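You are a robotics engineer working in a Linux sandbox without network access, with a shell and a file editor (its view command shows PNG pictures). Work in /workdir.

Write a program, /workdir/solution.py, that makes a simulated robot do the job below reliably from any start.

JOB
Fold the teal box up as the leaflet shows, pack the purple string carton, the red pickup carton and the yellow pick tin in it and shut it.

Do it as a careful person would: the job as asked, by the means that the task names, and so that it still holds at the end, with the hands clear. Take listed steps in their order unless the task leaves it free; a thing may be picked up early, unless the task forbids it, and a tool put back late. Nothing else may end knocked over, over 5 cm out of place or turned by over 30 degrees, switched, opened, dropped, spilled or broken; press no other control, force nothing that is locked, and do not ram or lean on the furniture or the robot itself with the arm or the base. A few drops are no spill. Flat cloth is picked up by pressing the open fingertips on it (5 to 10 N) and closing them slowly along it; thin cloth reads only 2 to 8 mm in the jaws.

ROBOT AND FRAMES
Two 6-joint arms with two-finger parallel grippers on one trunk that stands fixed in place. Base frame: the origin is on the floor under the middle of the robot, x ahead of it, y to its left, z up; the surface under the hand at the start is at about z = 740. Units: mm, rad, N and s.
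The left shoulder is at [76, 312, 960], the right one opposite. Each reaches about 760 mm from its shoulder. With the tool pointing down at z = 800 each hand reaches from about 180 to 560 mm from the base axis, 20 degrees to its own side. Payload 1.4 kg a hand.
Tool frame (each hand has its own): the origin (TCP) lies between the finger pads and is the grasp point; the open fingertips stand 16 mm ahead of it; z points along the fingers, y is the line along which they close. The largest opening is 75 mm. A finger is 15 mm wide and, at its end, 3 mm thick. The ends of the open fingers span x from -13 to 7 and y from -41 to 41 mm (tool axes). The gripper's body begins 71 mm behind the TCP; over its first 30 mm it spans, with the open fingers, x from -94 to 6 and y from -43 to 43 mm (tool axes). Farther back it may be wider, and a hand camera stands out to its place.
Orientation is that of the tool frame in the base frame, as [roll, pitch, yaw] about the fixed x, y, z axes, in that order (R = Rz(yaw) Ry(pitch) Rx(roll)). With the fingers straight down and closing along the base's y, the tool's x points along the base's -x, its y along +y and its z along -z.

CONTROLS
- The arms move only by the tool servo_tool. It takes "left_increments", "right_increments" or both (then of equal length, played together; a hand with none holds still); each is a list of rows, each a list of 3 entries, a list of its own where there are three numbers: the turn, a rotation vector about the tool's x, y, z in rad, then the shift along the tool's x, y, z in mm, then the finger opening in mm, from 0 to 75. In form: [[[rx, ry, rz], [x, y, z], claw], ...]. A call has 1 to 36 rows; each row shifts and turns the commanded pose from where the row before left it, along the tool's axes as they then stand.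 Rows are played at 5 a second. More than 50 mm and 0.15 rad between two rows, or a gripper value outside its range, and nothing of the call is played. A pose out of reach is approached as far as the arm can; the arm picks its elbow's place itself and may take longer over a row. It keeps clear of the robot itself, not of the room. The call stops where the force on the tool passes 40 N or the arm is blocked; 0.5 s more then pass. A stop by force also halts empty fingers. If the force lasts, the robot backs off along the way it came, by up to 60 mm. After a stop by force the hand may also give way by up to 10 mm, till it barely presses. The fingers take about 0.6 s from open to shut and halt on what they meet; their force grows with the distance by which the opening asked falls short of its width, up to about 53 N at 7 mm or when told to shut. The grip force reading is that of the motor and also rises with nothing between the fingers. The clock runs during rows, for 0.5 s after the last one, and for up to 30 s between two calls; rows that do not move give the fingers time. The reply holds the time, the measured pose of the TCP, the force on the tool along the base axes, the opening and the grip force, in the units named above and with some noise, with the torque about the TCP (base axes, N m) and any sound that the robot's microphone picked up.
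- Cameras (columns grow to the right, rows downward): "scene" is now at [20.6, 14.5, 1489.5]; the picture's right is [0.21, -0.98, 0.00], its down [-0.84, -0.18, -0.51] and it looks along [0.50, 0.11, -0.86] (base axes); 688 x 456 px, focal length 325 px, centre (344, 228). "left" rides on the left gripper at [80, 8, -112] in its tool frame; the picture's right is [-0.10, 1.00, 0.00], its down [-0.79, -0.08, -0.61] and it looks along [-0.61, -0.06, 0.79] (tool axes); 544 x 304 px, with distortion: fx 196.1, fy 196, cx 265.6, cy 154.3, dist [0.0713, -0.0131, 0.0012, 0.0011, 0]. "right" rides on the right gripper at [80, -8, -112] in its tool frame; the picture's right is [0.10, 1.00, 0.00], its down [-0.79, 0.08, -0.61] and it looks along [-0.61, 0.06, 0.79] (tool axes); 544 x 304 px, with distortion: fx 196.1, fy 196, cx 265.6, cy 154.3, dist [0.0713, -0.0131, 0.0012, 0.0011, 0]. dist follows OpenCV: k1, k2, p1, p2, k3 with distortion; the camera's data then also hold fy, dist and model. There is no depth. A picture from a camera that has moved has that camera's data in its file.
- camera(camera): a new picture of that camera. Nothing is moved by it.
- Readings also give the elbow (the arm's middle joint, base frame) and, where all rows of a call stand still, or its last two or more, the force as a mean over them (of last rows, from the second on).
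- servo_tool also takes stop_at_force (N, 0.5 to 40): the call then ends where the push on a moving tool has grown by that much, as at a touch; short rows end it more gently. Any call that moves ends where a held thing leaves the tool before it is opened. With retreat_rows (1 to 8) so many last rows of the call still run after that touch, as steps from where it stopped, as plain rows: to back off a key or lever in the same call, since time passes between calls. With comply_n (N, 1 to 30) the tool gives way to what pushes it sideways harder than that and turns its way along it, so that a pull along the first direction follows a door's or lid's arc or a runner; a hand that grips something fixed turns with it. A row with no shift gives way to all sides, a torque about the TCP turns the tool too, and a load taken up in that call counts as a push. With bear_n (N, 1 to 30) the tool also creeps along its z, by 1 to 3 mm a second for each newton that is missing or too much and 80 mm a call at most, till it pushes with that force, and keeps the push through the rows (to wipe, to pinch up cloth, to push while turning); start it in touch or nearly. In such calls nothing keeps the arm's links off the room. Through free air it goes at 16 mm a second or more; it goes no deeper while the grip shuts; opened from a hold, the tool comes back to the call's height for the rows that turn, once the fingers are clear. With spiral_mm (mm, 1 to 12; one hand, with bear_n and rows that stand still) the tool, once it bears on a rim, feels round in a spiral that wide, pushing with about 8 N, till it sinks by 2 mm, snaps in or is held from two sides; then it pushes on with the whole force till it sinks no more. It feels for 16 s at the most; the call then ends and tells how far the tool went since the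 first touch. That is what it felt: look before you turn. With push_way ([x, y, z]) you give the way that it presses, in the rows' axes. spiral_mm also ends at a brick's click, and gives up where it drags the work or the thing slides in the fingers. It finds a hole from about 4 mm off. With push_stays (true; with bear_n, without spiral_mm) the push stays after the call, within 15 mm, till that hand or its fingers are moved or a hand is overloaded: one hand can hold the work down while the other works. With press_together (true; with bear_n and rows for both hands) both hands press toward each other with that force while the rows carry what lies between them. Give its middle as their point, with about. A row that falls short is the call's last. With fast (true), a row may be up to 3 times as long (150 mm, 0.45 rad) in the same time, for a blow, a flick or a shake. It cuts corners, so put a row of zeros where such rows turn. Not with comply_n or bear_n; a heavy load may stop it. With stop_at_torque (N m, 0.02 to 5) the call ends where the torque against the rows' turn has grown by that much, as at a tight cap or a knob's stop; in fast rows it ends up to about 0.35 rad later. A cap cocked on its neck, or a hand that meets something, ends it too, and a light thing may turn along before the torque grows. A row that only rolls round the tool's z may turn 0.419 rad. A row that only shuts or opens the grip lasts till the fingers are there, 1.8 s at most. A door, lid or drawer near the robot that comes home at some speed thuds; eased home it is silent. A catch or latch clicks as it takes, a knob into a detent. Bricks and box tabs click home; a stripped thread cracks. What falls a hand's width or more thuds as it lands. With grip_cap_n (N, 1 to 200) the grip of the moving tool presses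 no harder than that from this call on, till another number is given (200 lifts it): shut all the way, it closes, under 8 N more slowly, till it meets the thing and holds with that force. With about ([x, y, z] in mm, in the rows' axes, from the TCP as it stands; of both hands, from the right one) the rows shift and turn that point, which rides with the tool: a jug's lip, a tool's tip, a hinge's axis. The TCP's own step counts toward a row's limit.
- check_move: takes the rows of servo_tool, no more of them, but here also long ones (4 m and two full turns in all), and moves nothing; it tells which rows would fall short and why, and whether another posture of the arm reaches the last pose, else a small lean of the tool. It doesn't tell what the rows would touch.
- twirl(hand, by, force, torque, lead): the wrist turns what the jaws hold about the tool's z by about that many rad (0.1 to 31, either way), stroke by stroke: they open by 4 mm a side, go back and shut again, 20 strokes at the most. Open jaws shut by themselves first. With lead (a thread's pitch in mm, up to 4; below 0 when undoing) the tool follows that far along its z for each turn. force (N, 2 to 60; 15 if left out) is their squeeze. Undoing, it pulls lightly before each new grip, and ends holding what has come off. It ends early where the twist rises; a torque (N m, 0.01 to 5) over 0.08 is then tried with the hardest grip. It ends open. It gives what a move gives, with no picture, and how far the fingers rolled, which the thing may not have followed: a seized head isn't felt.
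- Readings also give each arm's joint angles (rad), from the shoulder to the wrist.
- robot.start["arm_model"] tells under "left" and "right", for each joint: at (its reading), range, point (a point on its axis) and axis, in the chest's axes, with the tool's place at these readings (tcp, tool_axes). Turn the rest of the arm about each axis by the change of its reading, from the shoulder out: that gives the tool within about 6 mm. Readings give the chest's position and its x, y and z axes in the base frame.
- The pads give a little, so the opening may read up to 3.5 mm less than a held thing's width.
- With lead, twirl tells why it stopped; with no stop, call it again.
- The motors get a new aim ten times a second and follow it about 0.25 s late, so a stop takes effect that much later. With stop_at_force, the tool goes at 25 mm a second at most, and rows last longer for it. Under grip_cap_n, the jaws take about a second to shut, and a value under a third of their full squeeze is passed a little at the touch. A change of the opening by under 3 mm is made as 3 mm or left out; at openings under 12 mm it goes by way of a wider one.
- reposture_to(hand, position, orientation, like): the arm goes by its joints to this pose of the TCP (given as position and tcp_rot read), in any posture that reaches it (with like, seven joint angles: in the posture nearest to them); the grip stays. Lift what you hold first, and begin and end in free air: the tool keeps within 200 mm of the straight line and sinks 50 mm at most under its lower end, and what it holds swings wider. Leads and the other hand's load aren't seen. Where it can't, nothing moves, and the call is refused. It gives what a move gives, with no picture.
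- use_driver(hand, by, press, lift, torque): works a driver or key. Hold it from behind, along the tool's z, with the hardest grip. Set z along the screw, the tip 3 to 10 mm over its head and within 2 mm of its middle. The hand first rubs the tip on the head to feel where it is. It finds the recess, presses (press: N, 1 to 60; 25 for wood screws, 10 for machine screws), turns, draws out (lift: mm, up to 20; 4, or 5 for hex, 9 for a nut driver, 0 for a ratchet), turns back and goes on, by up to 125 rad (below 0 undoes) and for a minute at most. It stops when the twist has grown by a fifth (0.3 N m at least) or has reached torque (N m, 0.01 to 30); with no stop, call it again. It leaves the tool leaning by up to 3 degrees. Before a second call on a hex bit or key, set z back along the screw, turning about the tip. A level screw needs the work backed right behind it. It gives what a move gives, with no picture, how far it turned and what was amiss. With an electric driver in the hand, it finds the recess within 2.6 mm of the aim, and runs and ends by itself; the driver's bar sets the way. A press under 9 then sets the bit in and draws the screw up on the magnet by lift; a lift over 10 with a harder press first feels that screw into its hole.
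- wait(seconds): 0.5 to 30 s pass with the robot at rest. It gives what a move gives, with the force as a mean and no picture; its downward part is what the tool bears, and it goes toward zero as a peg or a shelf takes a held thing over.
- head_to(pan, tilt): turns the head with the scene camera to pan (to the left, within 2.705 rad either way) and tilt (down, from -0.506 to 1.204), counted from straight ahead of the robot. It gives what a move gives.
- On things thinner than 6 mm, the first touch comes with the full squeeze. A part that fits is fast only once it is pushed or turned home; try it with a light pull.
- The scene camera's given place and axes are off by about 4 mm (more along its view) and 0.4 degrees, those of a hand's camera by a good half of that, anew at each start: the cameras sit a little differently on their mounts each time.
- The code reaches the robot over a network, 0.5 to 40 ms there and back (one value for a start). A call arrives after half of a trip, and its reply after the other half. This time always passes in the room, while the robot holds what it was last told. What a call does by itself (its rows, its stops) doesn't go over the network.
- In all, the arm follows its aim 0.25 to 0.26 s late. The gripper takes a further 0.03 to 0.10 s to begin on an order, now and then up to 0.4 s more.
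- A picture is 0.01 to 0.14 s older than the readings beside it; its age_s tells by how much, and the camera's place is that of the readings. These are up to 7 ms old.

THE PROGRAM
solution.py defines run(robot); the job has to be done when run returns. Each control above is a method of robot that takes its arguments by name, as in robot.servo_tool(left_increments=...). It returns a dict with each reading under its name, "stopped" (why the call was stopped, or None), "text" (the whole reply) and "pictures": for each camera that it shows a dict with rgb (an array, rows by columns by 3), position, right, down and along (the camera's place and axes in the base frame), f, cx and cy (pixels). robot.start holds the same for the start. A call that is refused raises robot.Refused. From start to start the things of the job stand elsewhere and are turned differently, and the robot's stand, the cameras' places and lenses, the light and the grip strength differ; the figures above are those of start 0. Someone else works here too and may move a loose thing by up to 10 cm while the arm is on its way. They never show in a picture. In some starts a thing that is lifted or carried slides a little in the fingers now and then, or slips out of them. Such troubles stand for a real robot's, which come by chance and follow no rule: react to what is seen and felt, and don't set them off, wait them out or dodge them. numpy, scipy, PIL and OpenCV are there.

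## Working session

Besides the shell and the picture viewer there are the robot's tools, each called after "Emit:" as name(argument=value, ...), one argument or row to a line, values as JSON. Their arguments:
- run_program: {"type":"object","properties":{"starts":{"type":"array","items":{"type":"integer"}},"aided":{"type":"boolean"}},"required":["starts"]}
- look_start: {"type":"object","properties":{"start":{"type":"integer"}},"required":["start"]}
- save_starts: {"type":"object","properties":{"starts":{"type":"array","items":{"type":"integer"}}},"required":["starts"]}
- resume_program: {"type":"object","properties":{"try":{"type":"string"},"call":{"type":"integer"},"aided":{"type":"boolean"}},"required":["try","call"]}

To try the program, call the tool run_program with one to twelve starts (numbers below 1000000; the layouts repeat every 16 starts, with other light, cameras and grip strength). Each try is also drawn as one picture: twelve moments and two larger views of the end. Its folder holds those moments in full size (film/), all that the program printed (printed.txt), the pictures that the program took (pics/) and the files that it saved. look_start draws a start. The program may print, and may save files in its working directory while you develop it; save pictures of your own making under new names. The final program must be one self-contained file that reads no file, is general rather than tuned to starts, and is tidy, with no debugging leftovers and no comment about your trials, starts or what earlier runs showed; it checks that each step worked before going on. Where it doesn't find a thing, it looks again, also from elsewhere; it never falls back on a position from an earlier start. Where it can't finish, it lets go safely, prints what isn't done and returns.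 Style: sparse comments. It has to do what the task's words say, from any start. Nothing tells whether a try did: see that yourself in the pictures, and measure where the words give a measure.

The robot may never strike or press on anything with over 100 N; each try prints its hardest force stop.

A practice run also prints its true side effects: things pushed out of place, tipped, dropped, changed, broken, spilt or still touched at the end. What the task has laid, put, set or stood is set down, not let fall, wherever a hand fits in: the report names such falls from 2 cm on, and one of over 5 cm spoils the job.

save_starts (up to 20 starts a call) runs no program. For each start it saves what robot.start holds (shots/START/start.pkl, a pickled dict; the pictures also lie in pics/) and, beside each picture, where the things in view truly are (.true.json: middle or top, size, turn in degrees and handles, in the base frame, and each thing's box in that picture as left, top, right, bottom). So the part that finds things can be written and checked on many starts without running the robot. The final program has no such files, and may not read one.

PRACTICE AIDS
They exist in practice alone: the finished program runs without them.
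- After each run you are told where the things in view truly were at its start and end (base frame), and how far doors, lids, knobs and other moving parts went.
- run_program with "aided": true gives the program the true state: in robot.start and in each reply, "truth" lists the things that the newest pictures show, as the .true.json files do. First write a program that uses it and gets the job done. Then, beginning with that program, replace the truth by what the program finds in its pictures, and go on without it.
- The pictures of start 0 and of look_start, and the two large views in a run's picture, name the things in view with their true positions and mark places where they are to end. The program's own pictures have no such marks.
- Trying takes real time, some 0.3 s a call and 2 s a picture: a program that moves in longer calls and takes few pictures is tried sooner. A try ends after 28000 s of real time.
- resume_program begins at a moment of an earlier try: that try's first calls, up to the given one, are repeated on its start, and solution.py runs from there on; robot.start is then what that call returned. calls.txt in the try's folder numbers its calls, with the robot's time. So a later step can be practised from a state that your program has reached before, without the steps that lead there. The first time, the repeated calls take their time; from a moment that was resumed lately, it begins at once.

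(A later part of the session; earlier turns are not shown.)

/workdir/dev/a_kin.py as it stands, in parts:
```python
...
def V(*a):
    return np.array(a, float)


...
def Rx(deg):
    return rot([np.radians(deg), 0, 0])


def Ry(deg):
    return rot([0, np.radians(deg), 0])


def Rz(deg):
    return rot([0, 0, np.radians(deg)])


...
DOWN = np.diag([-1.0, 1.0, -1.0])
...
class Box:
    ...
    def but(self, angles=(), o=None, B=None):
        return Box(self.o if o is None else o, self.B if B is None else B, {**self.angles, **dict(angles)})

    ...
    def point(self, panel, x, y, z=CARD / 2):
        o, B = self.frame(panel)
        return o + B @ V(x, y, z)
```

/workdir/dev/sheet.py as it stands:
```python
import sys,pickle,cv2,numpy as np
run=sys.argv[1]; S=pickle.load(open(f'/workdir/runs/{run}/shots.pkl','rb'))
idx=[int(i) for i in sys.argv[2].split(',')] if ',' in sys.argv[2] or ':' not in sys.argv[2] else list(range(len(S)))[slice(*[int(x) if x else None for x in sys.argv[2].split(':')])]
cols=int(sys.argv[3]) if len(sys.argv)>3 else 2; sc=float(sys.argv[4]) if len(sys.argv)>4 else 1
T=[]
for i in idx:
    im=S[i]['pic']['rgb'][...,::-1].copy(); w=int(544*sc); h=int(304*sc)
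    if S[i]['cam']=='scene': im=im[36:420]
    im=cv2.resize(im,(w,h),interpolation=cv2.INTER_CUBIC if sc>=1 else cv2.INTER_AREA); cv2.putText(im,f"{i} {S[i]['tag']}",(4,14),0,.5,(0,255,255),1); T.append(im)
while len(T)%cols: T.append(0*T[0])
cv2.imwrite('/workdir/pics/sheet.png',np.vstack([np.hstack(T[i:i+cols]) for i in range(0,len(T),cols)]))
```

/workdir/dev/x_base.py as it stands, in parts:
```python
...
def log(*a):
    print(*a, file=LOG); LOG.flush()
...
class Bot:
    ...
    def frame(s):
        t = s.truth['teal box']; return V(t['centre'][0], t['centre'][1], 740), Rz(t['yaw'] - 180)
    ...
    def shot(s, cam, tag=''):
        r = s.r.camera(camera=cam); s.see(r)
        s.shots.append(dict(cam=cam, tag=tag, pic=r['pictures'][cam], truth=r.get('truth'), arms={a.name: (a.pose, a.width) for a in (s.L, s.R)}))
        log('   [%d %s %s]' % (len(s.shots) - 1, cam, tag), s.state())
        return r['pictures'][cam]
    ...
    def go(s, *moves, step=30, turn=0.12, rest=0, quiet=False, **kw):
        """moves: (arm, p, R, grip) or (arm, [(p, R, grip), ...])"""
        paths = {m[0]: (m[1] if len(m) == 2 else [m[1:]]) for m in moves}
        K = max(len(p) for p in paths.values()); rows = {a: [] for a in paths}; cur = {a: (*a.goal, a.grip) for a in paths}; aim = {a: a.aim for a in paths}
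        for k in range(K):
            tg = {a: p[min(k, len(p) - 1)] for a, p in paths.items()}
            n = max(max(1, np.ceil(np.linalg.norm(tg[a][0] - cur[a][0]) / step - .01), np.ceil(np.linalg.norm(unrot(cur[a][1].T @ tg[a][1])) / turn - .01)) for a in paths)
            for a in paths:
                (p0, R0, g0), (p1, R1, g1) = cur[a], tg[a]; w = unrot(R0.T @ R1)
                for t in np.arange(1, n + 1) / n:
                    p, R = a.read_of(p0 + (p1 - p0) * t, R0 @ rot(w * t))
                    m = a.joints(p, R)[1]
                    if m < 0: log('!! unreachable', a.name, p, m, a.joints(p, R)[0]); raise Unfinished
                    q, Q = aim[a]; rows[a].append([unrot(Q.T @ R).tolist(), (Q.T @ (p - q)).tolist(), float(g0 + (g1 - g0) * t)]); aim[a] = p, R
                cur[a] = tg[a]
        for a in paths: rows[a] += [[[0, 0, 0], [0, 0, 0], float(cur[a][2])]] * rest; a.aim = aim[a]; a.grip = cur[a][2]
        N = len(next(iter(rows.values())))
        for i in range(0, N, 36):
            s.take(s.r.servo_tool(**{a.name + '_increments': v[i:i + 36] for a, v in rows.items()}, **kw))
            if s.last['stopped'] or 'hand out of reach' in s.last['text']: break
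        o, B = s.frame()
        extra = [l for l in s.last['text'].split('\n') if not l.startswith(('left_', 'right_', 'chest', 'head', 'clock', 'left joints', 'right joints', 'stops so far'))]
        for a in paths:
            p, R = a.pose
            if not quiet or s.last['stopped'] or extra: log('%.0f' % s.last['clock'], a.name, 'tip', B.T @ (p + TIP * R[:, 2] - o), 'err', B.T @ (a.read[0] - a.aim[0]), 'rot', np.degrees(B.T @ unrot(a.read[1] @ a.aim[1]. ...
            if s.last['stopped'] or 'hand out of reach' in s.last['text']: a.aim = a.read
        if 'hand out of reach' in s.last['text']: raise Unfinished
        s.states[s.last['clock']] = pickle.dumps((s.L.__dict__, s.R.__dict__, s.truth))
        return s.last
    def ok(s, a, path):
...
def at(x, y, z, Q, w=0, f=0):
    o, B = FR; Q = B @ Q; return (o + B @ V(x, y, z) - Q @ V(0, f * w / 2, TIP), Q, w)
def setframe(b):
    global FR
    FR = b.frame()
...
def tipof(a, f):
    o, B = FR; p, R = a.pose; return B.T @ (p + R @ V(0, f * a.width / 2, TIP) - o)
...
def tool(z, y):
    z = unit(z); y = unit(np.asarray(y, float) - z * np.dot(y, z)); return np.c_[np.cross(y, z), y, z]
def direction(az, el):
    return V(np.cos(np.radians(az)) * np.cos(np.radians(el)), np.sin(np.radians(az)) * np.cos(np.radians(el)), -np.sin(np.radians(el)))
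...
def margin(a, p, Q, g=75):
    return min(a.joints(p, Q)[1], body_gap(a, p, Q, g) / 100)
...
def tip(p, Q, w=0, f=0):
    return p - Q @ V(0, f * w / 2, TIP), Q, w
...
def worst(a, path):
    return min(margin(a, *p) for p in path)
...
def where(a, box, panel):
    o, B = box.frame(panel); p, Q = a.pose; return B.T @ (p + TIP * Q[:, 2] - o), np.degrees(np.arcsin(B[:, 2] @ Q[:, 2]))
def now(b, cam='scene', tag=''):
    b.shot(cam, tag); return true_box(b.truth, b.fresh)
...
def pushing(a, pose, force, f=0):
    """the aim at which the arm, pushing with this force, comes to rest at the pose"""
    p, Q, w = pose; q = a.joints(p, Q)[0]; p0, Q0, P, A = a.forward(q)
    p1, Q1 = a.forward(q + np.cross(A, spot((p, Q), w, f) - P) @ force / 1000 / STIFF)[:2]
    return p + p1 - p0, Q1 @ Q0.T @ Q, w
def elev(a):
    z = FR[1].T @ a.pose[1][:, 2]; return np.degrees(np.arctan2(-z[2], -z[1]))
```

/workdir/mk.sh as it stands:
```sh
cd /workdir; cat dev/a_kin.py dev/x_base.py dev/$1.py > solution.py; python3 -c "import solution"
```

Emit:
resume_program(
  try="042_start1",
  call=160,
  aided=true,
)

```text
start 1: the program ran to its end; ended at 427 s after 41 calls; force stops 0; side effects: order box inner is still touched; picture: runs/045_start1/film.png
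truly, at the start (base frame, mm): teal box middle [424.0, -125.0, 741.0], turned -177.0 degrees; purple string carton middle [483.0, 184.0, 750.0], turned -95.0 degrees; teal box inside top [424.0, -127.0, 743.0], turned -177.0 degrees; red pickup carton middle [396.0, 186.0, 753.0], turned -102.0 degrees; yellow pick tin middle [656.0, 148.0, 749.0], turned -2.0 degrees; teal box right side middle [296.0, -132.0, 741.0], turned to -0.0 degrees (shut 90.0, open 0.0); teal box right front ear middle [290.0, -14.0, 741.0], turned to -0.0 degrees (shut 90.0, open 0.0); teal box right back ear middle [302.0, -249.0, 741.0], turned to 0.0 degrees (shut 90.0, open 0.0); teal box front wall middle [418.0, -7.0, 741.0], turned to -0.0 degrees (shut 90.0, open 0.0); teal box wall top middle [416.0, 23.0, 741.0], turned to -0.0 degrees (shut 90.0, open 0.0); teal box inner wall middle [415.0, 52.0, 741.0], turned to -0.0 degrees (shut 90.0, open 0.0); teal box back wall middle [430.0, -243.0, 741.0], turned to -0.0 degrees (shut 90.0, open 0.0); caddy middle [500.0, 440.0, 756.0], turned -90.0 degrees; teal box right lid wing middle [318.0, -366.0, 741.0], turned to 0.0 degrees (shut 90.0, open 0.0); teal box left side middle [552.0, -118.0, 741.0], turned to 0.0 degrees (shut 90.0, open 0.0); teal box left front ear middle [546.0, -1.0, 741.0], turned to -0.0 degrees (shut 90.0, open 0.0)
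truly, at the end (base frame, mm): teal box middle [391.0, -233.0, 741.0], turned 180.0 degrees; purple string carton middle [483.0, 184.0, 750.0], turned -95.0 degrees; teal box inside top [391.0, -234.0, 743.0], turned 180.0 degrees; red pickup carton middle [396.0, 186.0, 753.0], turned -102.0 degrees; yellow pick tin middle [656.0, 148.0, 749.0], turned -2.0 degrees; teal box inner wall middle [391.0, -62.0, 762.0], turned to 33.6 degrees (shut 90.0, open 0.0); teal box wall top middle [391.0, -85.0, 743.0], turned to 8.9 degrees (shut 90.0, open 0.0); teal box front wall middle [391.0, -114.0, 742.0], turned to 0.9 degrees (shut 90.0, open 0.0); teal box left front ear middle [466.0, -138.0, 770.0], turned to 77.0 degrees (shut 90.0, open 0.0); teal box right front ear middle [317.0, -141.0, 769.0], turned to 82.9 degrees (shut 90.0, open 0.0); teal box right back ear middle [317.0, -324.0, 769.0], turned to 82.9 degrees (shut 90.0, open 0.0); teal box right side middle [288.0, -233.0, 768.0], turned to 87.1 degrees (shut 90.0, open 0.0); teal box back wall middle [391.0, -351.0, 742.0], turned to 0.1 degrees (shut 90.0, open 0.0); teal box left side middle [494.0, -233.0, 768.0], turned to 86.6 degrees (shut 90.0, open 0.0); teal box left back ear middle [465.0, -326.0, 770.0], turned to 80.7 degrees (shut 90.0, open 0.0); teal box right lid wing middle [273.0, -467.0, 742.0], turned to 0.1 degrees (shut 90.0, open 0.0)
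truly, parts that move: teal box right side turns from 90 (shut) to 0 (open) degrees: -0 at the start, -0 to 87.3 on the way, 87.1 at the end; teal box right front ear turns from 90 (shut) to 0 (open) degrees: -0 at the start, -0 to 83 on the way, 82.9 at the end; teal box right back ear turns from 90 (shut) to 0 (open) degrees: 0 at the start, -13.3 to 149.1 on the way, 82.9 at the end; teal box front wall turns from 90 (shut) to 0 (open) degrees: -0 at the start, -0 to 1.5 on the way, 0.9 at the end; teal box wall top turns from 90 (shut) to 0 (open) degrees: -0 at the start, -0 to 9.3 on the way, 8.9 at the end; teal box inner wall turns from 90 (shut) to 0 (open) degrees: -0 at the start, -0 to 34.6 on the way, 33.6 at the end; teal box back wall turns from 90 (shut) to 0 (open) degrees: -0 at the start, -0.7 to 0.1 on the way, 0.1 at the end; teal box right lid wing turns from 90 (shut) to 0 (open) degrees: 0 at the start, 0 to 0.1 on the way, 0.1 at the end
```

```bash
cd /workdir; cut -c1-200 runs/045_start1/log.txt
```

```text
   [0 scene ] iw=34.6 lbe=-17.0 lfe=-16.7 llw=1.1? ls=89.1 rbe=-13.3 rfe=83.0 rs=86.9 wt=9.3 box [395.0, -229.0, 741.0] -180.0 tilt 0
   check: ['right hand would fall short: row 3, 4, 5, 6, 7, 8, 9, 10, 11, 12, 13 (row 3: the arm would meet the other arm; short by 19.0 mm and 0.0 rad; another posture of the arm reaches the last pos
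far front ear 0 40 1 0.24 False
far front ear 0 40 -1 -1.06 False
far front ear 0 34 1 0.26 True
far front ear 0 34 -1 -1.06 False
far front ear 10 40 1 -0.1 False
far front ear 10 40 -1 -1.06 False
far front ear 10 34 1 -0.19 False
far front ear 10 34 -1 -1.06 False
far front ear 20 40 1 -0.33 False
far front ear 20 40 -1 -1.07 False
far front ear 20 34 1 -0.38 False
far front ear 20 34 -1 -1.07 False
   check: ['right hand would fall short: row 2, 3, 4, 5, 6 (row 2: the arm would meet the other arm; short by 28.0 mm and 0.157 rad; another posture of the arm reaches the last pose)']
far front ear -10 40 1 0.14 False
far front ear -10 40 -1 -1.05 False
   check: ['right hand would fall short: row 2, 3, 4, 5, 6 (row 2: the arm would meet the other arm; short by 24.0 mm and 0.14 rad; another posture of the arm reaches the last pose)']
far front ear -10 34 1 0.17 False
far front ear -10 34 -1 -1.05 False
383 right tip [ 97.8 117.4  40. ] err [ 1.6 -4.1  2.4] rot [-0.2  0.1 -0.3] F [2.8 0.2 1.5] w 1.9  
391 right tip [87.8 66.5 41.3] err [1.2 7.8 3.1] rot [ 1.1 -1.2 -6.2] F [-1.1  2.1  0.2] w 2.5  
   [1 right over] iw=34.1 lbe=-17.0 lfe=138.9 llw=1.1? ls=87.9 rbe=-13.3 rfe=83.0 rs=86.9 wt=9.3 box [398.0, -233.0, 743.0] -178.0 tilt 1
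   [2 right left] fw=1.0 iw=33.8 lbe=-17.0 lfe=77.2 llw=1.1? ls=87.5 rbe=-13.3 rfe=82.9 rs=86.9 wt=9.2 box [397.0, -232.0, 742.0] -179.0 tilt 0
   [3 scene ] fw=1.0 iw=33.8 lbe=-17.0 lfe=77.2 llw=1.1? ls=87.5 rbe=-13.3 rfe=82.9 rs=86.9 wt=9.2 box [397.0, -232.0, 742.0] -179.0 tilt 0
far back ear 0 40 1 0.3 True
far back ear 0 40 -1 -1.08 False
far back ear 0 34 1 0.3 True
far back ear 0 34 -1 -1.08 False
far back ear 10 40 1 0.09 True
far back ear 10 40 -1 -1.08 False
far back ear 10 34 1 0.05 True
far back ear 10 34 -1 -1.08 False
far back ear 20 40 1 -0.33 False
far back ear 20 40 -1 -1.08 False
far back ear 20 34 1 -0.33 False
far back ear 20 34 -1 -1.08 False
far back ear -10 40 1 0.3 True
far back ear -10 40 -1 -1.08 False
far back ear -10 34 1 0.3 True
far back ear -10 34 -1 -1.08 False
399 right tip [  93.9 -124.3   35.2] err [-1.2  3.  -2.4] rot [ 0.3  0.2 -0.1] F [ 3.2  0.4 -0.5] w 2.2  
407 right tip [ 80.7 -56.5  37.1] err [-2.7 -2.8 -1.1] rot [-0.4  0.3  3.2] F [-0.1 -2.2 -0.5] w 2.2  
   [4 right over] bw=-0.7 fw=1.2 iw=33.8 lbe=145.1 lfe=77.1 llw=1.1 ls=86.6 rbe=-13.3? rfe=82.9 rs=86.9 wt=9.1 box [394.0, -232.0, 742.0] -180.0 tilt 0
   [5 right left] fw=1.0 iw=33.6 lbe=80.8 lfe=77.1 llw=1.1 ls=86.6 rbe=-13.2 rfe=82.9 rs=86.9? wt=9.0 box [393.0, -232.0, 742.0] -180.0 tilt 0
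   [6 scene ] fw=1.0 iw=33.6 lbe=80.8 lfe=77.1 llw=1.1 ls=86.6 rbe=-13.2 rfe=82.9 rs=86.9? wt=9.0 box [393.0, -232.0, 742.0] -180.0 tilt 0
near back ear 0 40 1 0.42 True
near back ear 0 40 -1 -1.05 False
near back ear 0 34 1 0.42 True
near back ear 0 34 -1 -1.05 False
near back ear 10 40 1 0.33 True
near back ear 10 40 -1 -1.05 False
near back ear 10 34 1 0.28 True
near back ear 10 34 -1 -1.05 False
near back ear 20 40 1 0.13 True
near back ear 20 40 -1 -1.04 False
near back ear 20 34 1 0.07 True
near back ear 20 34 -1 -1.04 False
near back ear -10 40 1 0.42 True
near back ear -10 40 -1 -1.06 False
near back ear -10 34 1 0.42 True
near back ear -10 34 -1 -1.06 False
415 right tip [ -95.5 -125.8   38.1] err [-0.4  1.5  0.5] rot [-0.1 -0.1 -0.2] F [-2.6  0.1  1.5] w 1.9  
423 right tip [-83.2 -52.9  37.9] err [ 0.3  0.8 -0.3] rot [-0.1  0.1 -1. ] F [1.4 1.  1.2] w 1.9  
   [7 right over] fw=1.0 iw=33.5 lbe=80.7 lfe=77.0 llw=1.1? ls=86.6 rbe=149.1 rfe=82.9 rs=87.3 wt=8.9 box [391.0, -233.0, 741.0] 180.0 tilt 0
   [8 right left] fw=1.0 iw=33.6 lbe=80.7 lfe=77.0 llw=1.1? ls=86.6? rbe=82.9 rfe=82.9 rs=87.1 wt=8.9 box [391.0, -233.0, 741.0] 180.0 tilt 0
   [9 scene ] fw=0.9 iw=33.6 lbe=80.7 lfe=77.0 llw=1.1? ls=86.6 rbe=82.9 rfe=82.9 rs=87.1 wt=8.9 box [391.0, -233.0, 741.0] 180.0 tilt 0
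```

```bash
cd /workdir
tail -3 runs/045_start1/calls.txt
cat > dev/e17.py <<'E'
RESUME = '045_start1'
def main(b, robot):
    setframe(b); L, R = b.L, b.R
    box = now(b); setframe(b)
    def wall(fw, rest):
        top = np.interp(rest, (40, 70, 145, 180), (9, 20, 60, 90)); return box.but({'front': fw, 'top': top, 'inner': rest - top})
    H = Rx(15) @ DOWN
    def hand(el, lean): return box.B @ Rx(el - 90) @ Ry(-lean) @ DOWN
    def tell(tag): log('     fingers', tipof(L, -1), tipof(L, 1), 'el %.1f' % elev(L)); b.shot('left', tag)
    b.go((R, [at(20, -40, 110, H), at(20, -40, 10, H)]), rest=0); b.go((R, [at(20, -40, -20, H)]), rest=1, step=6)
    log('held', where(L, box, 'inner'))
    o, B = box.frame('inner'); p, Q = L.pose; rel = B.T @ (p - o), B.T @ Q
    def bent(a, dz=0, w=0, back=0):
        o, B = wall(0, a).frame('inner'); Q = B @ rel[1]; return o + B @ rel[0] + V(0, 0, dz) - back * Q[:, 2], Q, w
    P = [bent(a, -10) for a in np.linspace(45, 88, 8)]; log([round(margin(L, *p), 2) for p in P]); P = [p for p in P if margin(L, *p) > .03]
    b.go((L, P), rest=2); tell('bent'); robot.wait(seconds=6)
    b.go((L, [bent(60), bent(48), bent(48, w=30), bent(48, w=30, back=50)]), rest=1); tell('free')
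    A0 = b.truth['teal box inner wall']['now'] + b.truth['teal box wall top']['now']; D = 33
    def sweep(fw, a, F, w, el=35, back=0):
        o, B = wall(fw, a).frame('inner'); Q = hand(el, 0)
        return pushing(L, tip(o + B @ V(0, 151.4 + D, -1.5) - back * Q[:, 2], Q, w, -1), B[:, 2] * F, -1)
    b.go((L, [sweep(0, A0, 0, 0, back=60)]), rest=1); b.go((L, [sweep(0, A0, 0, 0, back=0)]), rest=1); tell('under')
    for C in ((10, 20, 30), (40, 50, 60), (70, 80, 88)):
        b.go((L, [sweep(fw, A0 + 8, np.interp(fw, (0, 20, 70, 88), (0, 2.5, 3.5, 5)), np.interp(fw, (0, 35), (0, 48))) for fw in C]), rest=1); tell('fw%d' % C[-1])
    def vee(a, lean, Fy, Fz, fw=89, d=31, low=117):
        m = wall(fw, a); lo = m.point('front', 0, low, 0); up = m.point('inner', 0, 151.4 + d, 0); y = box.B.T @ (lo - up)
        el = min(np.degrees(np.arctan2(y[1], -y[2])), 88)
        return pushing(L, tip(lo, hand(el, lean), np.linalg.norm(y), 1), box.B @ V(0, -Fy, -Fz)), el
    for a, lean, Fy, Fz in ((70, 0, 5, 5), (85, 3, 5, 7), (100, 6, 5, 9), (120, 12, 6, 10), (135, 16, 7, 10), (150, 20, 8, 10), (165, 22, 8, 10)):
        P, el = vee(a, lean, Fy, Fz); log('plan', a, 'el %.1f w %.1f' % (el, P[2]), round(margin(L, *P), 2))
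        b.go((L, [P]), rest=2, step=12); tell('a%d' % a)
    p, Q, w = P
    b.go((L, [(p, Q, 0)]), rest=4); tell('shut'); b.shot('right')
E
sh mk.sh e17
```

```text
199 426.1 s camera
200 427.5 s servo_tool
201 427.5 s camera
```

Emit:
resume_program(
  try="045_start1",
  call=200,
  aided=true,
)

```text
start 1: the program ran to its end; ended at 464 s after 34 calls; force stops 0; side effects: order box is still touched; order box front is still touched; order box inner is still touched; picture: runs/046_start1/film.png
truly, at the start (base frame, mm): teal box middle [424.0, -125.0, 741.0], turned -177.0 degrees; purple string carton middle [483.0, 184.0, 750.0], turned -95.0 degrees; teal box inside top [424.0, -127.0, 743.0], turned -177.0 degrees; red pickup carton middle [396.0, 186.0, 753.0], turned -102.0 degrees; yellow pick tin middle [656.0, 148.0, 749.0], turned -2.0 degrees; teal box right side middle [296.0, -132.0, 741.0], turned to -0.0 degrees (shut 90.0, open 0.0); teal box right front ear middle [290.0, -14.0, 741.0], turned to -0.0 degrees (shut 90.0, open 0.0); teal box right back ear middle [302.0, -249.0, 741.0], turned to 0.0 degrees (shut 90.0, open 0.0); teal box front wall middle [418.0, -7.0, 741.0], turned to -0.0 degrees (shut 90.0, open 0.0); teal box wall top middle [416.0, 23.0, 741.0], turned to -0.0 degrees (shut 90.0, open 0.0); teal box inner wall middle [415.0, 52.0, 741.0], turned to -0.0 degrees (shut 90.0, open 0.0); teal box back wall middle [430.0, -243.0, 741.0], turned to -0.0 degrees (shut 90.0, open 0.0); caddy middle [500.0, 440.0, 756.0], turned -90.0 degrees; teal box right lid wing middle [318.0, -366.0, 741.0], turned to 0.0 degrees (shut 90.0, open 0.0); teal box left side middle [552.0, -118.0, 741.0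], turned to 0.0 degrees (shut 90.0, open 0.0); teal box left front ear middle [546.0, -1.0, 741.0], turned to -0.0 degrees (shut 90.0, open 0.0)
truly, at the end (base frame, mm): teal box middle [388.0, -263.0, 744.0], turned 179.0 degrees; purple string carton middle [483.0, 184.0, 750.0], turned -95.0 degrees; teal box inside top [388.0, -265.0, 745.0], turned 179.0 degrees; red pickup carton middle [396.0, 186.0, 753.0], turned -102.0 degrees; yellow pick tin middle [656.0, 148.0, 749.0], turned -2.0 degrees; teal box wall top middle [389.0, -173.0, 797.0], turned to 49.3 degrees (shut 90.0, open 0.0); teal box inner wall middle [389.0, -179.0, 773.0], turned to 124.1 degrees (shut 90.0, open 0.0); teal box front wall middle [389.0, -171.0, 768.0], turned to 90.5 degrees (shut 90.0, open 0.0); teal box right front ear middle [315.0, -173.0, 769.0], turned to 89.9 degrees (shut 90.0, open 0.0); teal box left side middle [490.0, -264.0, 770.0], turned to 87.3 degrees (shut 90.0, open 0.0); teal box left back ear middle [460.0, -356.0, 774.0], turned to 80.5 degrees (shut 90.0, open 0.0); teal box back wall middle [386.0, -381.0, 745.0], turned to -1.9 degrees (shut 90.0, open 0.0); teal box right back ear middle [313.0, -353.0, 774.0], turned to 82.6 degrees (shut 90.0, open 0.0); teal box right side middle [285.0, -261.0, 770.0], turned to 87.3 degrees (shut 90.0, open 0.0); teal box lid middle [385.0, -494.0, 743.0], turned to -0.8 degrees (shut 90.0, open 0.0); teal box left lid wing middle [503.0, -499.0, 743.0], turned to 1.0 degrees (shut 90.0, open 0.0)
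truly, parts that move: teal box right side turns from 90 (shut) to 0 (open) degrees: -0 at the start, -0 to 87.3 on the way, 87.3 at the end; teal box right front ear turns from 90 (shut) to 0 (open) degrees: -0 at the start, -0 to 90.1 on the way, 89.9 at the end; teal box right back ear turns from 90 (shut) to 0 (open) degrees: 0 at the start, -13.3 to 149.1 on the way, 82.6 at the end; teal box front wall turns from 90 (shut) to 0 (open) degrees: -0 at the start, -0 to 90.5 on the way, 90.5 at the end; teal box wall top turns from 90 (shut) to 0 (open) degrees: -0 at the start, -0 to 49.3 on the way, 49.3 at the end; teal box inner wall turns from 90 (shut) to 0 (open) degrees: -0 at the start, -0 to 124.4 on the way, 124.1 at the end; teal box back wall turns from 90 (shut) to 0 (open) degrees: -0 at the start, -1.9 to 0.1 on the way, -1.9 at the end; teal box right lid wing turns from 90 (shut) to 0 (open) degrees: 0 at the start, 0 to 0.1 on the way, 0.1 at the end
```

```bash
cd /workdir; cut -c1-220 runs/046_start1/log.txt | sed 's/lbe=[^ ]* //; s/llw=[^ ]* //; s/rbe=[^ ]* //'; python3 dev/sheet.py 046_start1 1: 4 .6
```

```text
   [0 scene ] fw=0.9 iw=33.6 lfe=77.0 ls=86.6 rfe=82.9 rs=87.1 wt=8.9 box [391.0, -233.0, 741.0] 180.0 tilt 0
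430 right tip [ 24.  -40.9  11.3] err [ 4.  -0.7  1.4] rot [-0.6 -0.7 -0.2] F [ 1.2 -0.1  3.2] w 0.0  
431 right tip [ 23.8 -40.4   3.5] err [ 3.9 -0.3 23.5] rot [-0.  -0.4 -0.2] F [-2.4 -0.8 13.3] w 0.0  
held (array([ 12.2, 177.1,   0.7]), np.float64(-0.845502781290691))
[np.float64(0.95), np.float64(1.04), np.float64(1.03), np.float64(0.86), np.float64(0.68), np.float64(0.48), np.float64(0.27), np.float64(0.06)]
434 left tip [ 14.4 151.4  31.2] err [ 2.2 -0.6 10.7] rot [-0.5 -0.3 -0.6] F [-2.4  2.4  3.2] w 2.2  
     fingers [ 14.4 150.3  31.2] [ 14.4 152.5  31.1] el 88.3
   [1 left bent] iw=75.6 lfe=77.0 ls=86.6 rfe=82.9 rs=87.1 wt=12.1 box [392.0, -232.0, 741.0] 179.0 tilt 0
443 left tip [  4.6 201.9  56. ] err [ 0.3  0.8 -3. ] rot [-0.   0.2  0.3] F [ 4.4 -2.1 -2.5] w 30.1  
     fingers [  9.2 191.4  65.9] [  9.  214.1  46.1] el 48.9
   [2 left free] iw=43.2 lfe=77.0 ls=86.6 rfe=82.9 rs=87.1 wt=1.4 box [392.0, -232.0, 741.0] 179.0 tilt 0
445 left tip [ -4.  223.3  60.6] err [ 0.8 -1.8  2.6] rot [ 0.2 -0.1  0.4] F [0.2 0.  1.6] w 0.0  
446 left tip [ -5.  176.4  25.1] err [-0.9  0.5  1.3] rot [0.3 0.2 0.1] F [-2.3  2.1  0.8] w 0.0  
     fingers [ -0.9 177.5  25.1] [ -0.9 177.5  25.1] el 35.3
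   [3 left under] iw=44.5 lfe=77.0 ls=86.6 rfe=82.9 rs=87.1 wt=1.7 box [392.0, -232.0, 741.0] 179.0 tilt 0
447 left tip [ -6.7 163.9  38. ] err [ -1.2   9.7 -16.6] rot [2.4 1.2 1.2] F [ 0.3  2.5 -2.6] w 40.9  
     fingers [ -2.6 152.9  54.4] [ -3.1 177.1  21.5] el 36.3
   [4 left fw30] fw=14.6 iw=65.2 lfe=77.0 ls=86.6 rfe=82.9 rs=87.1 wt=7.1 box [392.0, -232.0, 741.0] 179.0 tilt 0
448 left tip [ -6.8 125.9  57.2] err [ 0.2  7.3 -7.1] rot [1.2 1.1 0.7] F [-2.2  3.8  0.3] w 47.7  
     fingers [ -3.2 112.9  76.4] [ -4.  141.2  38. ] el 36.3
   [5 left fw60] fw=42.1 iw=72.2 lfe=79.5 ls=83.5 rfe=83.1 rs=86.9 wt=8.9 box [392.0, -232.0, 741.0] 179.0 tilt 0
450 left tip [-5.9 85.9 57.9] err [ 3.6  3.6 10.9] rot [-0.9  0.2 -0.1] F [-3.5  4.7  3. ] w 48.0  
     fingers [-3.1 72.7 77.2] [ -3.8 101.2  38.6] el 36.5
   [6 left fw88] fw=75.2 iw=69.7 lfe=86.6 ls=81.6 rfe=87.5 rs=85.2 wt=7.0 box [392.0, -232.0, 741.0] 179.0 tilt 0
plan 70 el 34.2 w 56.4 0.87
451 left tip [-5.8 77.5 43.6] err [ 6.7  2.5 12.3] rot [-1.3 -0.2  0. ] F [-0.7  4.8  3.7] w 56.4  
     fingers [-3.3 62.3 66.7] [-3.6 94.8 20.6] el 35.2
   [7 left a70] fw=79.3 iw=82.5 lfe=87.4 ls=81.6 rfe=88.1 rs=85.2 wt=9.2 box [392.0, -232.0, 741.0] 179.0 tilt 0
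plan 85 el 42.2 w 52.0 0.98
452 left tip [-5.6 73.6 39.1] err [10.7 -4.4 21.8] rot [-3.8 -0.8 -0.2] F [1.3 3.2 4.6] w 50.5  
     fingers [-3.2 57.8 57.9] [-3.4 91.5 20.3] el 41.9
   [8 left a85] fw=90.2 iw=85.8 lfe=90.6 ls=81.6 rfe=90.1 rs=85.2 wt=10.1 box [392.0, -232.0, 741.0] 179.0 tilt 0
plan 100 el 50.2 w 46.7 0.89
454 left tip [-7.9 73.5 31.6] err [12.9 -9.5 28.2] rot [-4.2 -1.9  0.1] F [-0.6  2.5  5.2] w 46.5  
     fingers [-5.6 56.6 46.3] [-5.6 92.5 16.8] el 50.6
   [9 left a100] fw=89.7 iw=105.9 lfe=89.8 ls=82.2 rfe=89.6 rs=85.1 wt=9.4 box [392.0, -232.0, 741.0] 179.0 tilt 0
plan 120 el 61.0 w 38.7 0.76
455 left tip [-6.3 73.5 35. ] err [20.  -6.2 35.9] rot [-4.3 -1.5  0.5] F [0.6 0.2 0.3] w 39.1 stopped in row 4 (left hand): the held thing left the tool; the commanded pose is now the  ['stopped in row 4 (left hand): th
     fingers [-4.  57.6 44.8] [-4.  91.5 25.3] el 60.0
   [10 left a120] fw=89.0 iw=113.3 lfe=89.4 ls=83.5 rfe=89.5 rs=85.1 wt=10.0 box [392.0, -234.0, 741.0] 179.0 tilt 0
plan 135 el 69.4 w 32.1 0.62
458 left tip [-7.2 62.3 36. ] err [ 20.6 -11.5  35.9] rot [-4.8 -3.2  1.2] F [ 1.2 -2.1 -0.2] w 32.2 stopped in row 6 (left hand): the held thing left the tool; the commanded pose is now the  ['stopped in row 6 (left han
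     fingers [-5.3 46.7 42.6] [-4.9 76.1 29.4] el 65.5
   [11 left a135] fw=89.8 iw=121.2 lfe=89.6 ls=84.6 rfe=89.6 rs=85.1 wt=10.8 box [391.0, -249.0, 742.0] 179.0 tilt 0
plan 150 el 78.6 w 25.0 0.42
460 left tip [-12.1  71.6  33.7] err [17.  -8.7 33.1] rot [-3.1 -3.3  1.1] F [1.3 1.6 8.2] w 25.7  
     fingers [-11.1  43.4  37.2] [-10.6  68.1  30.1] el 73.7
   [12 left a150] fw=90.0 iw=124.4 lfe=89.6 ls=85.6 rfe=89.7 rs=85.8 wt=17.3 box [388.0, -256.0, 741.0] 179.0 tilt 0
plan 165 el 88.0 w 17.8 0.15
462 left tip [-7.1 75.9 34.4] err [18.9 -8.3 37.4] rot [-3.  -3.7  1.1] F [ 1.2 -1.1  0.3] w 18.9 stopped in row 4 (left hand): the held thing left the tool; the commanded pose is now the  ['stopped in row 4 (left hand):
     fingers [-8.9 43.6 35.7] [-8.6 62.3 33. ] el 81.6
   [13 left a165] fw=90.3 iw=124.3 lfe=89.9 ls=86.7 rfe=89.9 rs=86.7 wt=32.0 box [388.0, -262.0, 742.0] 179.0 tilt 0
464 left tip [-9.7 84.3 31. ] err [16.4 -6.1 33.9] rot [-2.2 -3.7  0.2] F [ 3.6 -4.8  8.4] w 10.2  
     fingers [-11.4  50.4  31.6] [-11.1  60.5  30.3] el 82.1
   [14 left shut] bw=-1.9 fw=90.5 iw=124.1 lfe=89.9 ls=87.3 l=-0.8 rfe=89.9 rs=87.3 wt=49.3 box [388.0, -263.0, 744.0] 179.0 tilt 1
   [15 right ] bw=-1.9 fw=90.5 iw=124.1 lfe=89.9 ls=87.3 l=-0.8 rfe=89.9 rs=87.3 wt=49.3 box [388.0, -263.0, 744.0] 179.0 tilt 1
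```

View /workdir/pics/sheet.png

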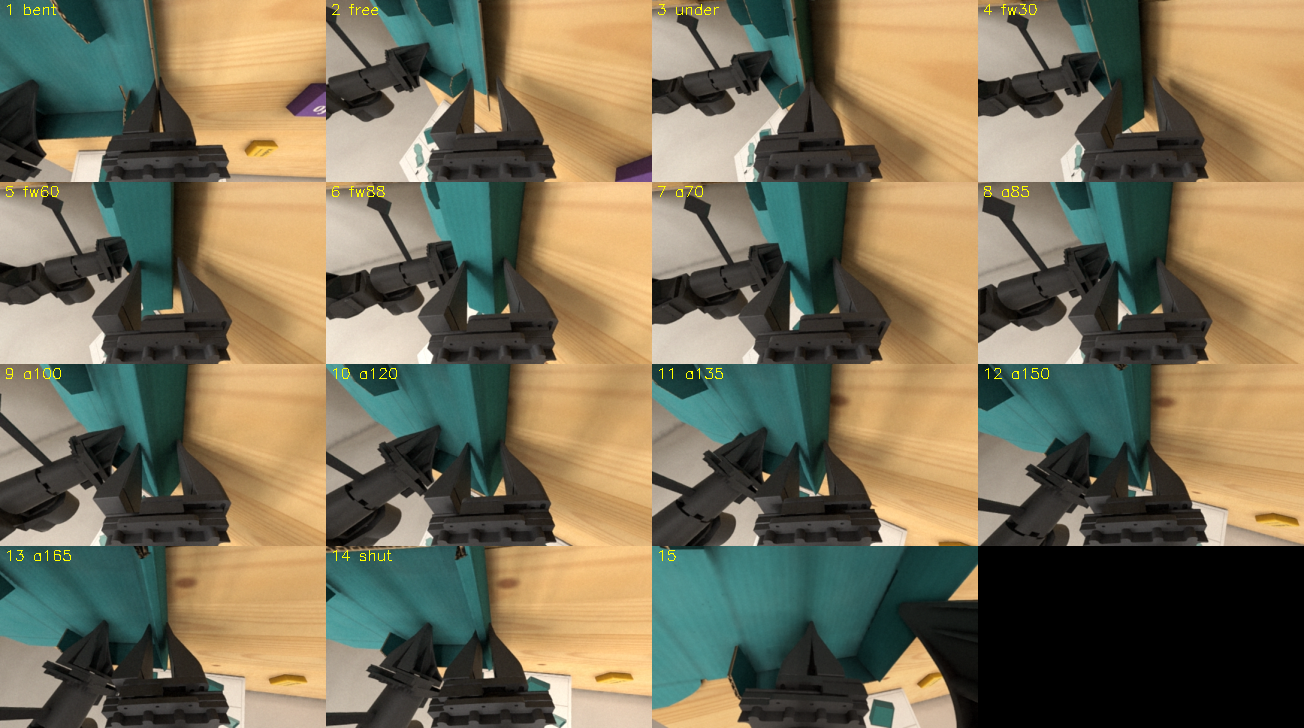

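```bash
cd /workdir
tail -4 runs/046_start1/calls.txt
cat > dev/e18.py <<'E'
RESUME = '046_start1'
def main(b, robot):
    L, R = b.L, b.R
    box = now(b, 'left'); setframe(b)
    def tell(tag): log('     fingers', tipof(L, -1), tipof(L, 1), 'el %.1f' % elev(L), L.width); b.shot('left', tag)
    def hand(el, lean): return FR[1] @ Rx(el - 90) @ Ry(-lean) @ DOWN
    tell('start')
    def P(w, Fz, Fy=1, z=30): return pushing(L, tip(FR[0] + FR[1] @ V(-10, 88, z), hand(88, 22), w), FR[1] @ V(0, -Fy, -Fz))
    for k in range(4):
        b.go((L, [P(17, 8)]), rest=2); tell('open')
        b.go((L, [P(0, 12)]), rest=3); tell('shut')
    log(b.last['text'])
E
sh mk.sh e18
```

```text
231 462.1 s camera
232 463.8 s servo_tool
233 463.8 s camera
234 463.8 s camera
```

Emit:
resume_program(
  try="046_start1",
  call=232,
  aided=true,
)

```text
start 1: the program ran to its end; ended at 474 s after 18 calls; force stops 0; side effects: order box is still touched; order box front is still touched; order box inner is still touched; picture: runs/047_start1/film.png
truly, at the start (base frame, mm): teal box middle [424.0, -125.0, 741.0], turned -177.0 degrees; purple string carton middle [483.0, 184.0, 750.0], turned -95.0 degrees; teal box inside top [424.0, -127.0, 743.0], turned -177.0 degrees; red pickup carton middle [396.0, 186.0, 753.0], turned -102.0 degrees; yellow pick tin middle [656.0, 148.0, 749.0], turned -2.0 degrees; teal box right side middle [296.0, -132.0, 741.0], turned to -0.0 degrees (shut 90.0, open 0.0); teal box right front ear middle [290.0, -14.0, 741.0], turned to -0.0 degrees (shut 90.0, open 0.0); teal box right back ear middle [302.0, -249.0, 741.0], turned to 0.0 degrees (shut 90.0, open 0.0); teal box front wall middle [418.0, -7.0, 741.0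], turned to -0.0 degrees (shut 90.0, open 0.0); teal box wall top middle [416.0, 23.0, 741.0], turned to -0.0 degrees (shut 90.0, open 0.0); teal box inner wall middle [415.0, 52.0, 741.0], turned to -0.0 degrees (shut 90.0, open 0.0); teal box back wall middle [430.0, -243.0, 741.0], turned to -0.0 degrees (shut 90.0, open 0.0); caddy middle [500.0, 440.0, 756.0], turned -90.0 degrees; teal box right lid wing middle [318.0, -366.0, 741.0], turned to 0.0 degrees (shut 90.0, open 0.0); teal box left side middle [552.0, -118.0, 741.0], turned to 0.0 degrees (shut 90.0, open 0.0); teal box left front ear middle [546.0, -1.0, 741.0], turned to -0.0 degrees (shut 90.0, open 0.0)
truly, at the end (base frame, mm): teal box middle [380.0, -251.0, 742.0], turned 179.0 degrees; purple string carton middle [483.0, 184.0, 750.0], turned -95.0 degrees; teal box inside top [380.0, -253.0, 743.0], turned 179.0 degrees; red pickup carton middle [396.0, 186.0, 753.0], turned -102.0 degrees; yellow pick tin middle [656.0, 148.0, 749.0], turned -2.0 degrees; teal box front wall middle [381.0, -160.0, 768.0], turned to 90.5 degrees (shut 90.0, open 0.0); teal box inner wall middle [381.0, -166.0, 772.0], turned to 122.2 degrees (shut 90.0, open 0.0); teal box wall top middle [381.0, -163.0, 796.0], turned to 57.2 degrees (shut 90.0, open 0.0); teal box right front ear middle [308.0, -162.0, 769.0], turned to 90.0 degrees (shut 90.0, open 0.0); teal box left side middle [483.0, -252.0, 768.0], turned to 88.0 degrees (shut 90.0, open 0.0); teal box left back ear middle [453.0, -345.0, 770.0], turned to 79.9 degrees (shut 90.0, open 0.0); teal box left front ear middle [454.0, -164.0, 769.0], turned to 89.9 degrees (shut 90.0, open 0.0); teal box back wall middle [379.0, -370.0, 742.0], turned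 to -0.4 degrees (shut 90.0, open 0.0); teal box right back ear middle [306.0, -343.0, 770.0], turned to 82.0 degrees (shut 90.0, open 0.0); teal box right side middle [278.0, -250.0, 768.0], turned to 88.0 degrees (shut 90.0, open 0.0); teal box lid middle [378.0, -483.0, 742.0], turned to -0.0 degrees (shut 90.0, open 0.0)
truly, parts that move: teal box right side turns from 90 (shut) to 0 (open) degrees: -0 at the start, -0 to 88 on the way, 88 at the end; teal box right front ear turns from 90 (shut) to 0 (open) degrees: -0 at the start, -0 to 90.1 on the way, 90 at the end; teal box right back ear turns from 90 (shut) to 0 (open) degrees: 0 at the start, 0 to 82.9 on the way, 82 at the end; teal box front wall turns from 90 (shut) to 0 (open) degrees: -0 at the start, -0 to 90.6 on the way, 90.5 at the end; teal box wall top turns from 90 (shut) to 0 (open) degrees: -0 at the start, -0 to 57.4 on the way, 57.2 at the end; teal box inner wall turns from 90 (shut) to 0 (open) degrees: -0 at the start, -0 to 124.4 on the way, 122.2 at the end; teal box back wall turns from 90 (shut) to 0 (open) degrees: -0 at the start, -2.1 to 0.2 on the way, -0.4 at the end; teal box right lid wing turns from 90 (shut) to 0 (open) degrees: 0 at the start, 0 to 0.1 on the way, 0.1 at the end
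```

```bash
cd /workdir; cut -c1-220 runs/047_start1/log.txt | sed 's/lbe=[^ ]* //; s/llw=[^ ]* //; s/rbe=[^ ]* //'
```

```text
   [0 left ] bw=-1.9 fw=90.5 iw=124.1 lfe=89.9 ls=87.3 l=-0.8 rfe=89.9 rs=87.3 wt=49.3 box [388.0, -263.0, 744.0] 179.0 tilt 1
     fingers [-9.8 80.2 31.6] [-9.7 90.4 30.3] el 82.5 10.2
   [1 left start] bw=-1.9 fw=90.5 iw=124.1 lfe=89.9 ls=87.3 l=-0.8 rfe=89.9 rs=87.3 wt=49.3 box [388.0, -263.0, 744.0] 179.0 tilt 1
465 left tip [-11.6  85.1  21.3] err [ 13.  -13.4  29.1] rot [-4.2 -3.2  0.1] F [-4.6 11.3  4.9] w 15.8  
     fingers [-11.7  77.2  21.7] [-11.6  93.   20.9] el 87.1 15.8
   [2 left open] fw=90.4 iw=123.1 lfe=89.9 ls=87.4 rfe=89.9 rs=87.4 wt=44.4 box [387.0, -261.0, 741.0] 179.0 tilt 0
466 left tip [-11.2  85.1  19.3] err [ 19.6 -20.5  46.1] rot [-5.6 -5.   0.1] F [ 3.2 -1.4  9.8] w 8.1  
     fingers [-12.3  83.   19.5] [-12.2  91.1  19.2] el 87.9 8.1
   [3 left shut] bw=-2.1 fw=90.6 iw=122.7 lfe=90.0 ls=87.6 l=-1.0 rfe=90.0 rs=87.6 wt=56.5 box [386.0, -262.0, 744.0] 179.0 tilt 2
468 left tip [-15.9  91.5   6.3] err [ 7.  -6.8 13.6] rot [-2.1 -1.6  0.1] F [-0.8  2.9  3.4] w 17.1  
     fingers [-18.   84.    6.4] [-17.9 101.1   6.2] el 89.2 17.1
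   [4 left open] fw=90.3 iw=120.9 lfe=89.8 ls=87.7 rfe=89.8 rs=87.7 wt=49.1 box [382.0, -253.0, 741.0] 179.0 tilt 0
469 left tip [-13.2  83.1   5.6] err [ 12.8 -15.1  32. ] rot [-4.2 -3.2  0.3] F [ 1.5 -1.   7.4] w 8.4  
     fingers [-19.4  88.8   5.7] [-19.4  97.2   5.6] el 89.3 8.4
   [5 left shut] bw=-1.7 fw=90.5 iw=121.9 lfe=90.0 ls=87.8 rfe=90.0 rs=87.8 wt=57.4 box [381.0, -256.0, 743.0] 179.0 tilt 1
470 left tip [-12.   87.4   6.5] err [ 5.9 -5.1 13.7] rot [-1.6 -1.4  0.1] F [-1.6  3.   2.7] w 15.5  
     fingers [-19.2  86.6   6.5] [-19.1 102.1   6.5] el 89.7 15.5
   [6 left open] fw=90.4 iw=121.4 lfe=89.9 ls=87.8 rfe=89.9 rs=87.8 wt=49.9 box [381.0, -251.0, 741.0] 179.0 tilt 0
472 left tip [-13.   84.1   5.4] err [ 12.2 -12.4  31.6] rot [-3.5 -2.9  0.5] F [-0.4  3.7  7.1] w 8.4  
     fingers [-20.2  91.7   5.4] [-20.2 100.1   5.4] el 90.2 8.4
   [7 left shut] bw=-1.1 fw=90.6 iw=122.4 lfe=89.9 ls=87.9 rfe=89.9 rs=87.9 wt=57.0 box [380.0, -253.0, 742.0] 179.0 tilt 1
473 left tip [-10.8  85.7   6.5] err [ 6.2 -4.1 13.6] rot [-1.1 -1.2  0.4] F [1.  2.1 4.1] w 16.1  
     fingers [-19.   87.5   6.5] [-19.  103.6   6.6] el 90.3 16.1
   [8 left open] fw=90.3 iw=121.5 lfe=89.9 ls=87.9 rfe=89.9 rs=87.9 wt=49.0 box [380.0, -248.0, 741.0] 179.0 tilt 0
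474 left tip [-11.9  81.7   5.7] err [ 12.1 -11.9  31.8] rot [-3.2 -2.9  0.4] F [ 4.5 -4.8  8.5] w 8.4  
     fingers [-20.2  92.3   5.6] [-20.2 100.7   5.7] el 90.4 8.4
   [9 left shut] fw=90.5 iw=122.2 lfe=89.9 ls=88.0 rfe=90.0 rs=88.0 wt=57.2 box [380.0, -251.0, 742.0] 179.0 tilt 0
clock: 474.2
left_position: [358.2, -182.4, 770.1]
left_tcp_rot: [-3.096, 0.379, 3.138]
left_contact_force: [4.4, -4.9, 8.5]
left_mean force: [3.9, -4.4, 8.98]
left_torque: [0.2, 0.16, 0.03]
left_width: 8.4
left_finger_force: 52.1
left_joint angles: [1.042, 1.407, 0.0, 0.367, 1.129, 1.871, 0.993]
left_elbow: [201.8, 58.0, 1002.8]
right_position: [411.5, -278.6, 759.5]
right_tcp_rot: [2.913, 0.014, 3.091]
right_contact_force: [0.0, -0.1, 1.6]
right_mean force: [0.08, -0.18, 0.62]
right_torque: [0.04, 0.03, 0.0]
right_width: 0.0
right_finger_force: 41.2
right_joint angles: [-0.047, 0.731, 0.0, 1.77, 0.627, 1.342, 0.003]
right_elbow: [256.0, -308.9, 1156.9]
left joints allow a turn about the tool's z of: [0.0, -1.047]
chest position: [-0.3, 0.2, 960.2]
chest axes: [[1.0, 0.0, 0.0001], [0.0, 1.0, -0.0001], [-0.0001, 0.0001, 1.0]]
head pan, tilt: [-0.286, 1.052]
```

```bash
cd /workdir; grep -n "stopped in row" runs/046_start1/log.txt | head -2 | cut -c150-700; tail -3 runs/047_start1/calls.txt; sed -n 1,60p runs/019_start1/solution.py >/dev/null; awk '/^RESUME/{f=1} f' runs/019_start1/solution.py; cut -c1-200 runs/019_start1/log.txt
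```

```text
he tool; the commanded pose is now the  ['stopped in row 4 (left hand): the held thing left the tool; the commanded pose is now the measured one']
left the tool; the commanded pose is now the  ['stopped in row 6 (left hand): the held thing left the tool; the commanded pose is now the measured one']
248 472.9 s camera
249 474.2 s servo_tool
250 474.2 s camera
RESUME = '014_start1'
def main(b, robot):
    setframe(b); L, R = b.L, b.R; o, B = FR; xe = 294
    H = Rz(20) @ DOWN
    Q = tool(direction(-90, 50), V(0, 0, -1)); f = 1
    log(Q, margin(L, *at(10, 178, 3, Q, 75, f)), margin(L, *at(10, 178, 3, Q @ Rz(180), 75, f * -1)))
    b.go((R, [at(-146, -30, 100, H, 0), at(-146, -30, 15, H, 0)]), (L, [at(10, 225, 150, Q, 75, f)]), rest=2, quiet=True)
    b.go((R, [at(-146, -30, -9, H, 0)]), rest=2, step=2); b.shot('left', 'tipped')
    b.go((L, [at(10, 235, 60, Q, 75, f), at(10, 212, 25, Q, 75, f), at(10, 178, 2, Q, 75, f)]), rest=2, step=8, quiet=True)
    b.go((R, [at(-146, -30, 15, H, 0)]), rest=0, step=3, quiet=True)
    b.go((R, [at(-146, -100, 150, H, 0)]), rest=0, quiet=True); b.shot('left', 'down')
    b.go((L, [at(10, 178 - 25 * t, 2, Q, 75 * (1 - t), f) for t in np.linspace(.1, 1, 10)]), rest=4); b.shot('left', 'pinched'); b.shot('scene')
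    box = true_box(b.truth); log(box.o, box.angles['inner'], 'tip in inner', box.frame('inner')[1].T @ (L.pose[0] + TIP * L.pose[1][:, 2] - box.frame('inner')[0]))
    # turn the blank square to the table's edge, pull it out and roll it over the edge
    p0, Q0 = L.goal; rel = box.B.T @ (p0 - box.o), box.B.T @ Q0
    def held(xc, psi, lift=0):
        o = V(xe, box.o[1], TABLE) + Ry(-psi) @ V(xc - xe, 0, 0); B = Ry(-psi)
        return o + B @ rel[0] + V(0, 0, lift), B @ rel[1], 0
    b.go((R, V(330, -420, 980), Rz(60) @ DOWN, 75), (L, [held(box.o[0], 0, 10), held(370, 0, 10)]), step=10, rest=1); b.shot('scene', 'pulled')
    b.go((L, [held(370, psi, 3) for psi in (10, 20, 30, 40)]), step=10, rest=2); b.shot('scene', 'rolled'); b.shot('left')
    box = true_box(b.truth); log(box.o, np.degrees(unrot(box.B)))
[[-1.  -0.   0. ]
 [-0.   0.8 -0.6]
 [ 0.  -0.6 -0.8]] 0.9088876340458325 -0.4377763979916969
70 right tip [-144.2  -29.    -1.6] err [1.8 1.  7.4] rot [-0.1 -0.1 -0. ] F [ 0.1 -0.4  7.3] w 0.0  
   [0 left tipped] bw=-0.8 rs=-4.4 box [415.0, -125.0, 786.0] -177.0 tilt 20
   [1 left down] bw=2.3 fw=3.5 iw=1.1 l=1.2 rbe=2.8 rs=-1.4 wt=1.4 box [422.0, -125.0, 749.0] -177.0 tilt 4
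83 left tip [ 14.1 145.   17.7] err [ 1.9 -7.2 15.3] rot [-2.7 -0.  -0.8] F [-0.9  0.9  4.8] w 4.7  
   [2 left pinched] iw=25.4 rbe=1.2 wt=14.2 box [423.0, -153.0, 742.0] -178.0 tilt 0
   [3 scene ] iw=25.4 rbe=1.2 wt=14.2 box [423.0, -153.0, 742.0] -178.0 tilt 0
[ 423. -153.  740.] 25.4 tip in inner [ 11.5 177.6  -1.3]
90 right tip [-102.3 -263.2  224.2] err [-0.1  0.4  0.2] rot [-0.1 -0.3 -0. ] F [-1.   0.  -1.3] w 74.7  
90 left tip [-30.  175.7  20.7] err [ 7.  -6.1  8.5] rot [-2.6 -0.2  0.4] F [ 2.6 -0.2  0.1] w 4.3  
   [4 scene pulled] fw=1.9 iw=27.3 rbe=1.1 wt=11.9 box [384.0, -150.0, 742.0] -178.0 tilt 0
92 left tip [-22.3 173.2  64. ] err [-2.5 -5.2  4.4] rot [-2.2  1.8 -0.4] F [0.8 0.2 0.5] w 4.3  
   [5 scene rolled] iw=32.4 rbe=1.1? wt=12.3 box [369.0, -149.0, 790.0] -174.0 tilt 35
   [6 left ] iw=32.4 rbe=1.1? wt=12.3 box [369.0, -149.0, 790.0] -174.0 tilt 35
[ 373.6 -147.4  780.4] [  0.3 -22.    5.4]
```

```bash
cd /workdir; python3 - <<'E'
s=open('dev/x_base.py').read()
s=s.replace("            if s.last['stopped'] or 'hand out of reach' in s.last['text']: a.aim = a.read\n","        if s.last['stopped'] or 'hand out of reach' in s.last['text']:\n            for a in (s.L, s.R): a.aim = a.read\n")
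open('dev/x_base.py','w').write(s)
E
cat > dev/e18.py <<'E'
RESUME = '047_start1'
def main(b, robot):
    L, R = b.L, b.R; R.aim = R.read
    box = now(b, 'left'); setframe(b)
    def tell(tag): log('     fingers', tipof(L, -1), tipof(L, 1), 'el %.1f' % elev(L), L.width); b.shot('left', tag)
    def hand(el, lean): return FR[1] @ Rx(el - 90) @ Ry(-lean) @ DOWN
    def P(w, Fz, Fy=0, z=5): return pushing(L, tip(FR[0] + FR[1] @ V(-20, 88, z), hand(88, 22), w), FR[1] @ V(0, -Fy, -Fz))
    p, Q = R.goal; b.go((R, p + V(0, 0, 80), Q, 0), (L, [P(0, 4)]), rest=1); box = now(b, 'left'); setframe(b)
    best = None
    for X in (55, 70):
      for az in (90, 70, 50):
        for el in (45, 55, 65):
            z = direction(az, el); Q = tool(z, np.cross(z, [0, 0, 1]))
            if Q[2, 0] < 0: Q = Q @ Rz(180)
            def pose(h, Q=Q, X=X): p, Q, w = at(X, 88, h, Q); return p + Q @ V(12, 0, 6), Q, 0
            path = [pose(110), pose(62), pose(10)]; mg = worst(R, path); ok = mg > .03 and b.ok(R, path); log(X, az, el, round(mg, 2), ok)
            if ok and best is None: best = pose
    pose = best
    b.go((R, [pose(110), pose(66)]), rest=1); tell('over'); b.shot('right')
    b.go((L, [P(11, 3)]), rest=2); tell('loose')
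    for h in (50, 35, 20, 5, -10):
        b.go((R, [pose(h)]), rest=1, step=8); tell('press')
    b.shot('right')
E
sh mk.sh e18
```

```text
(no output)
```

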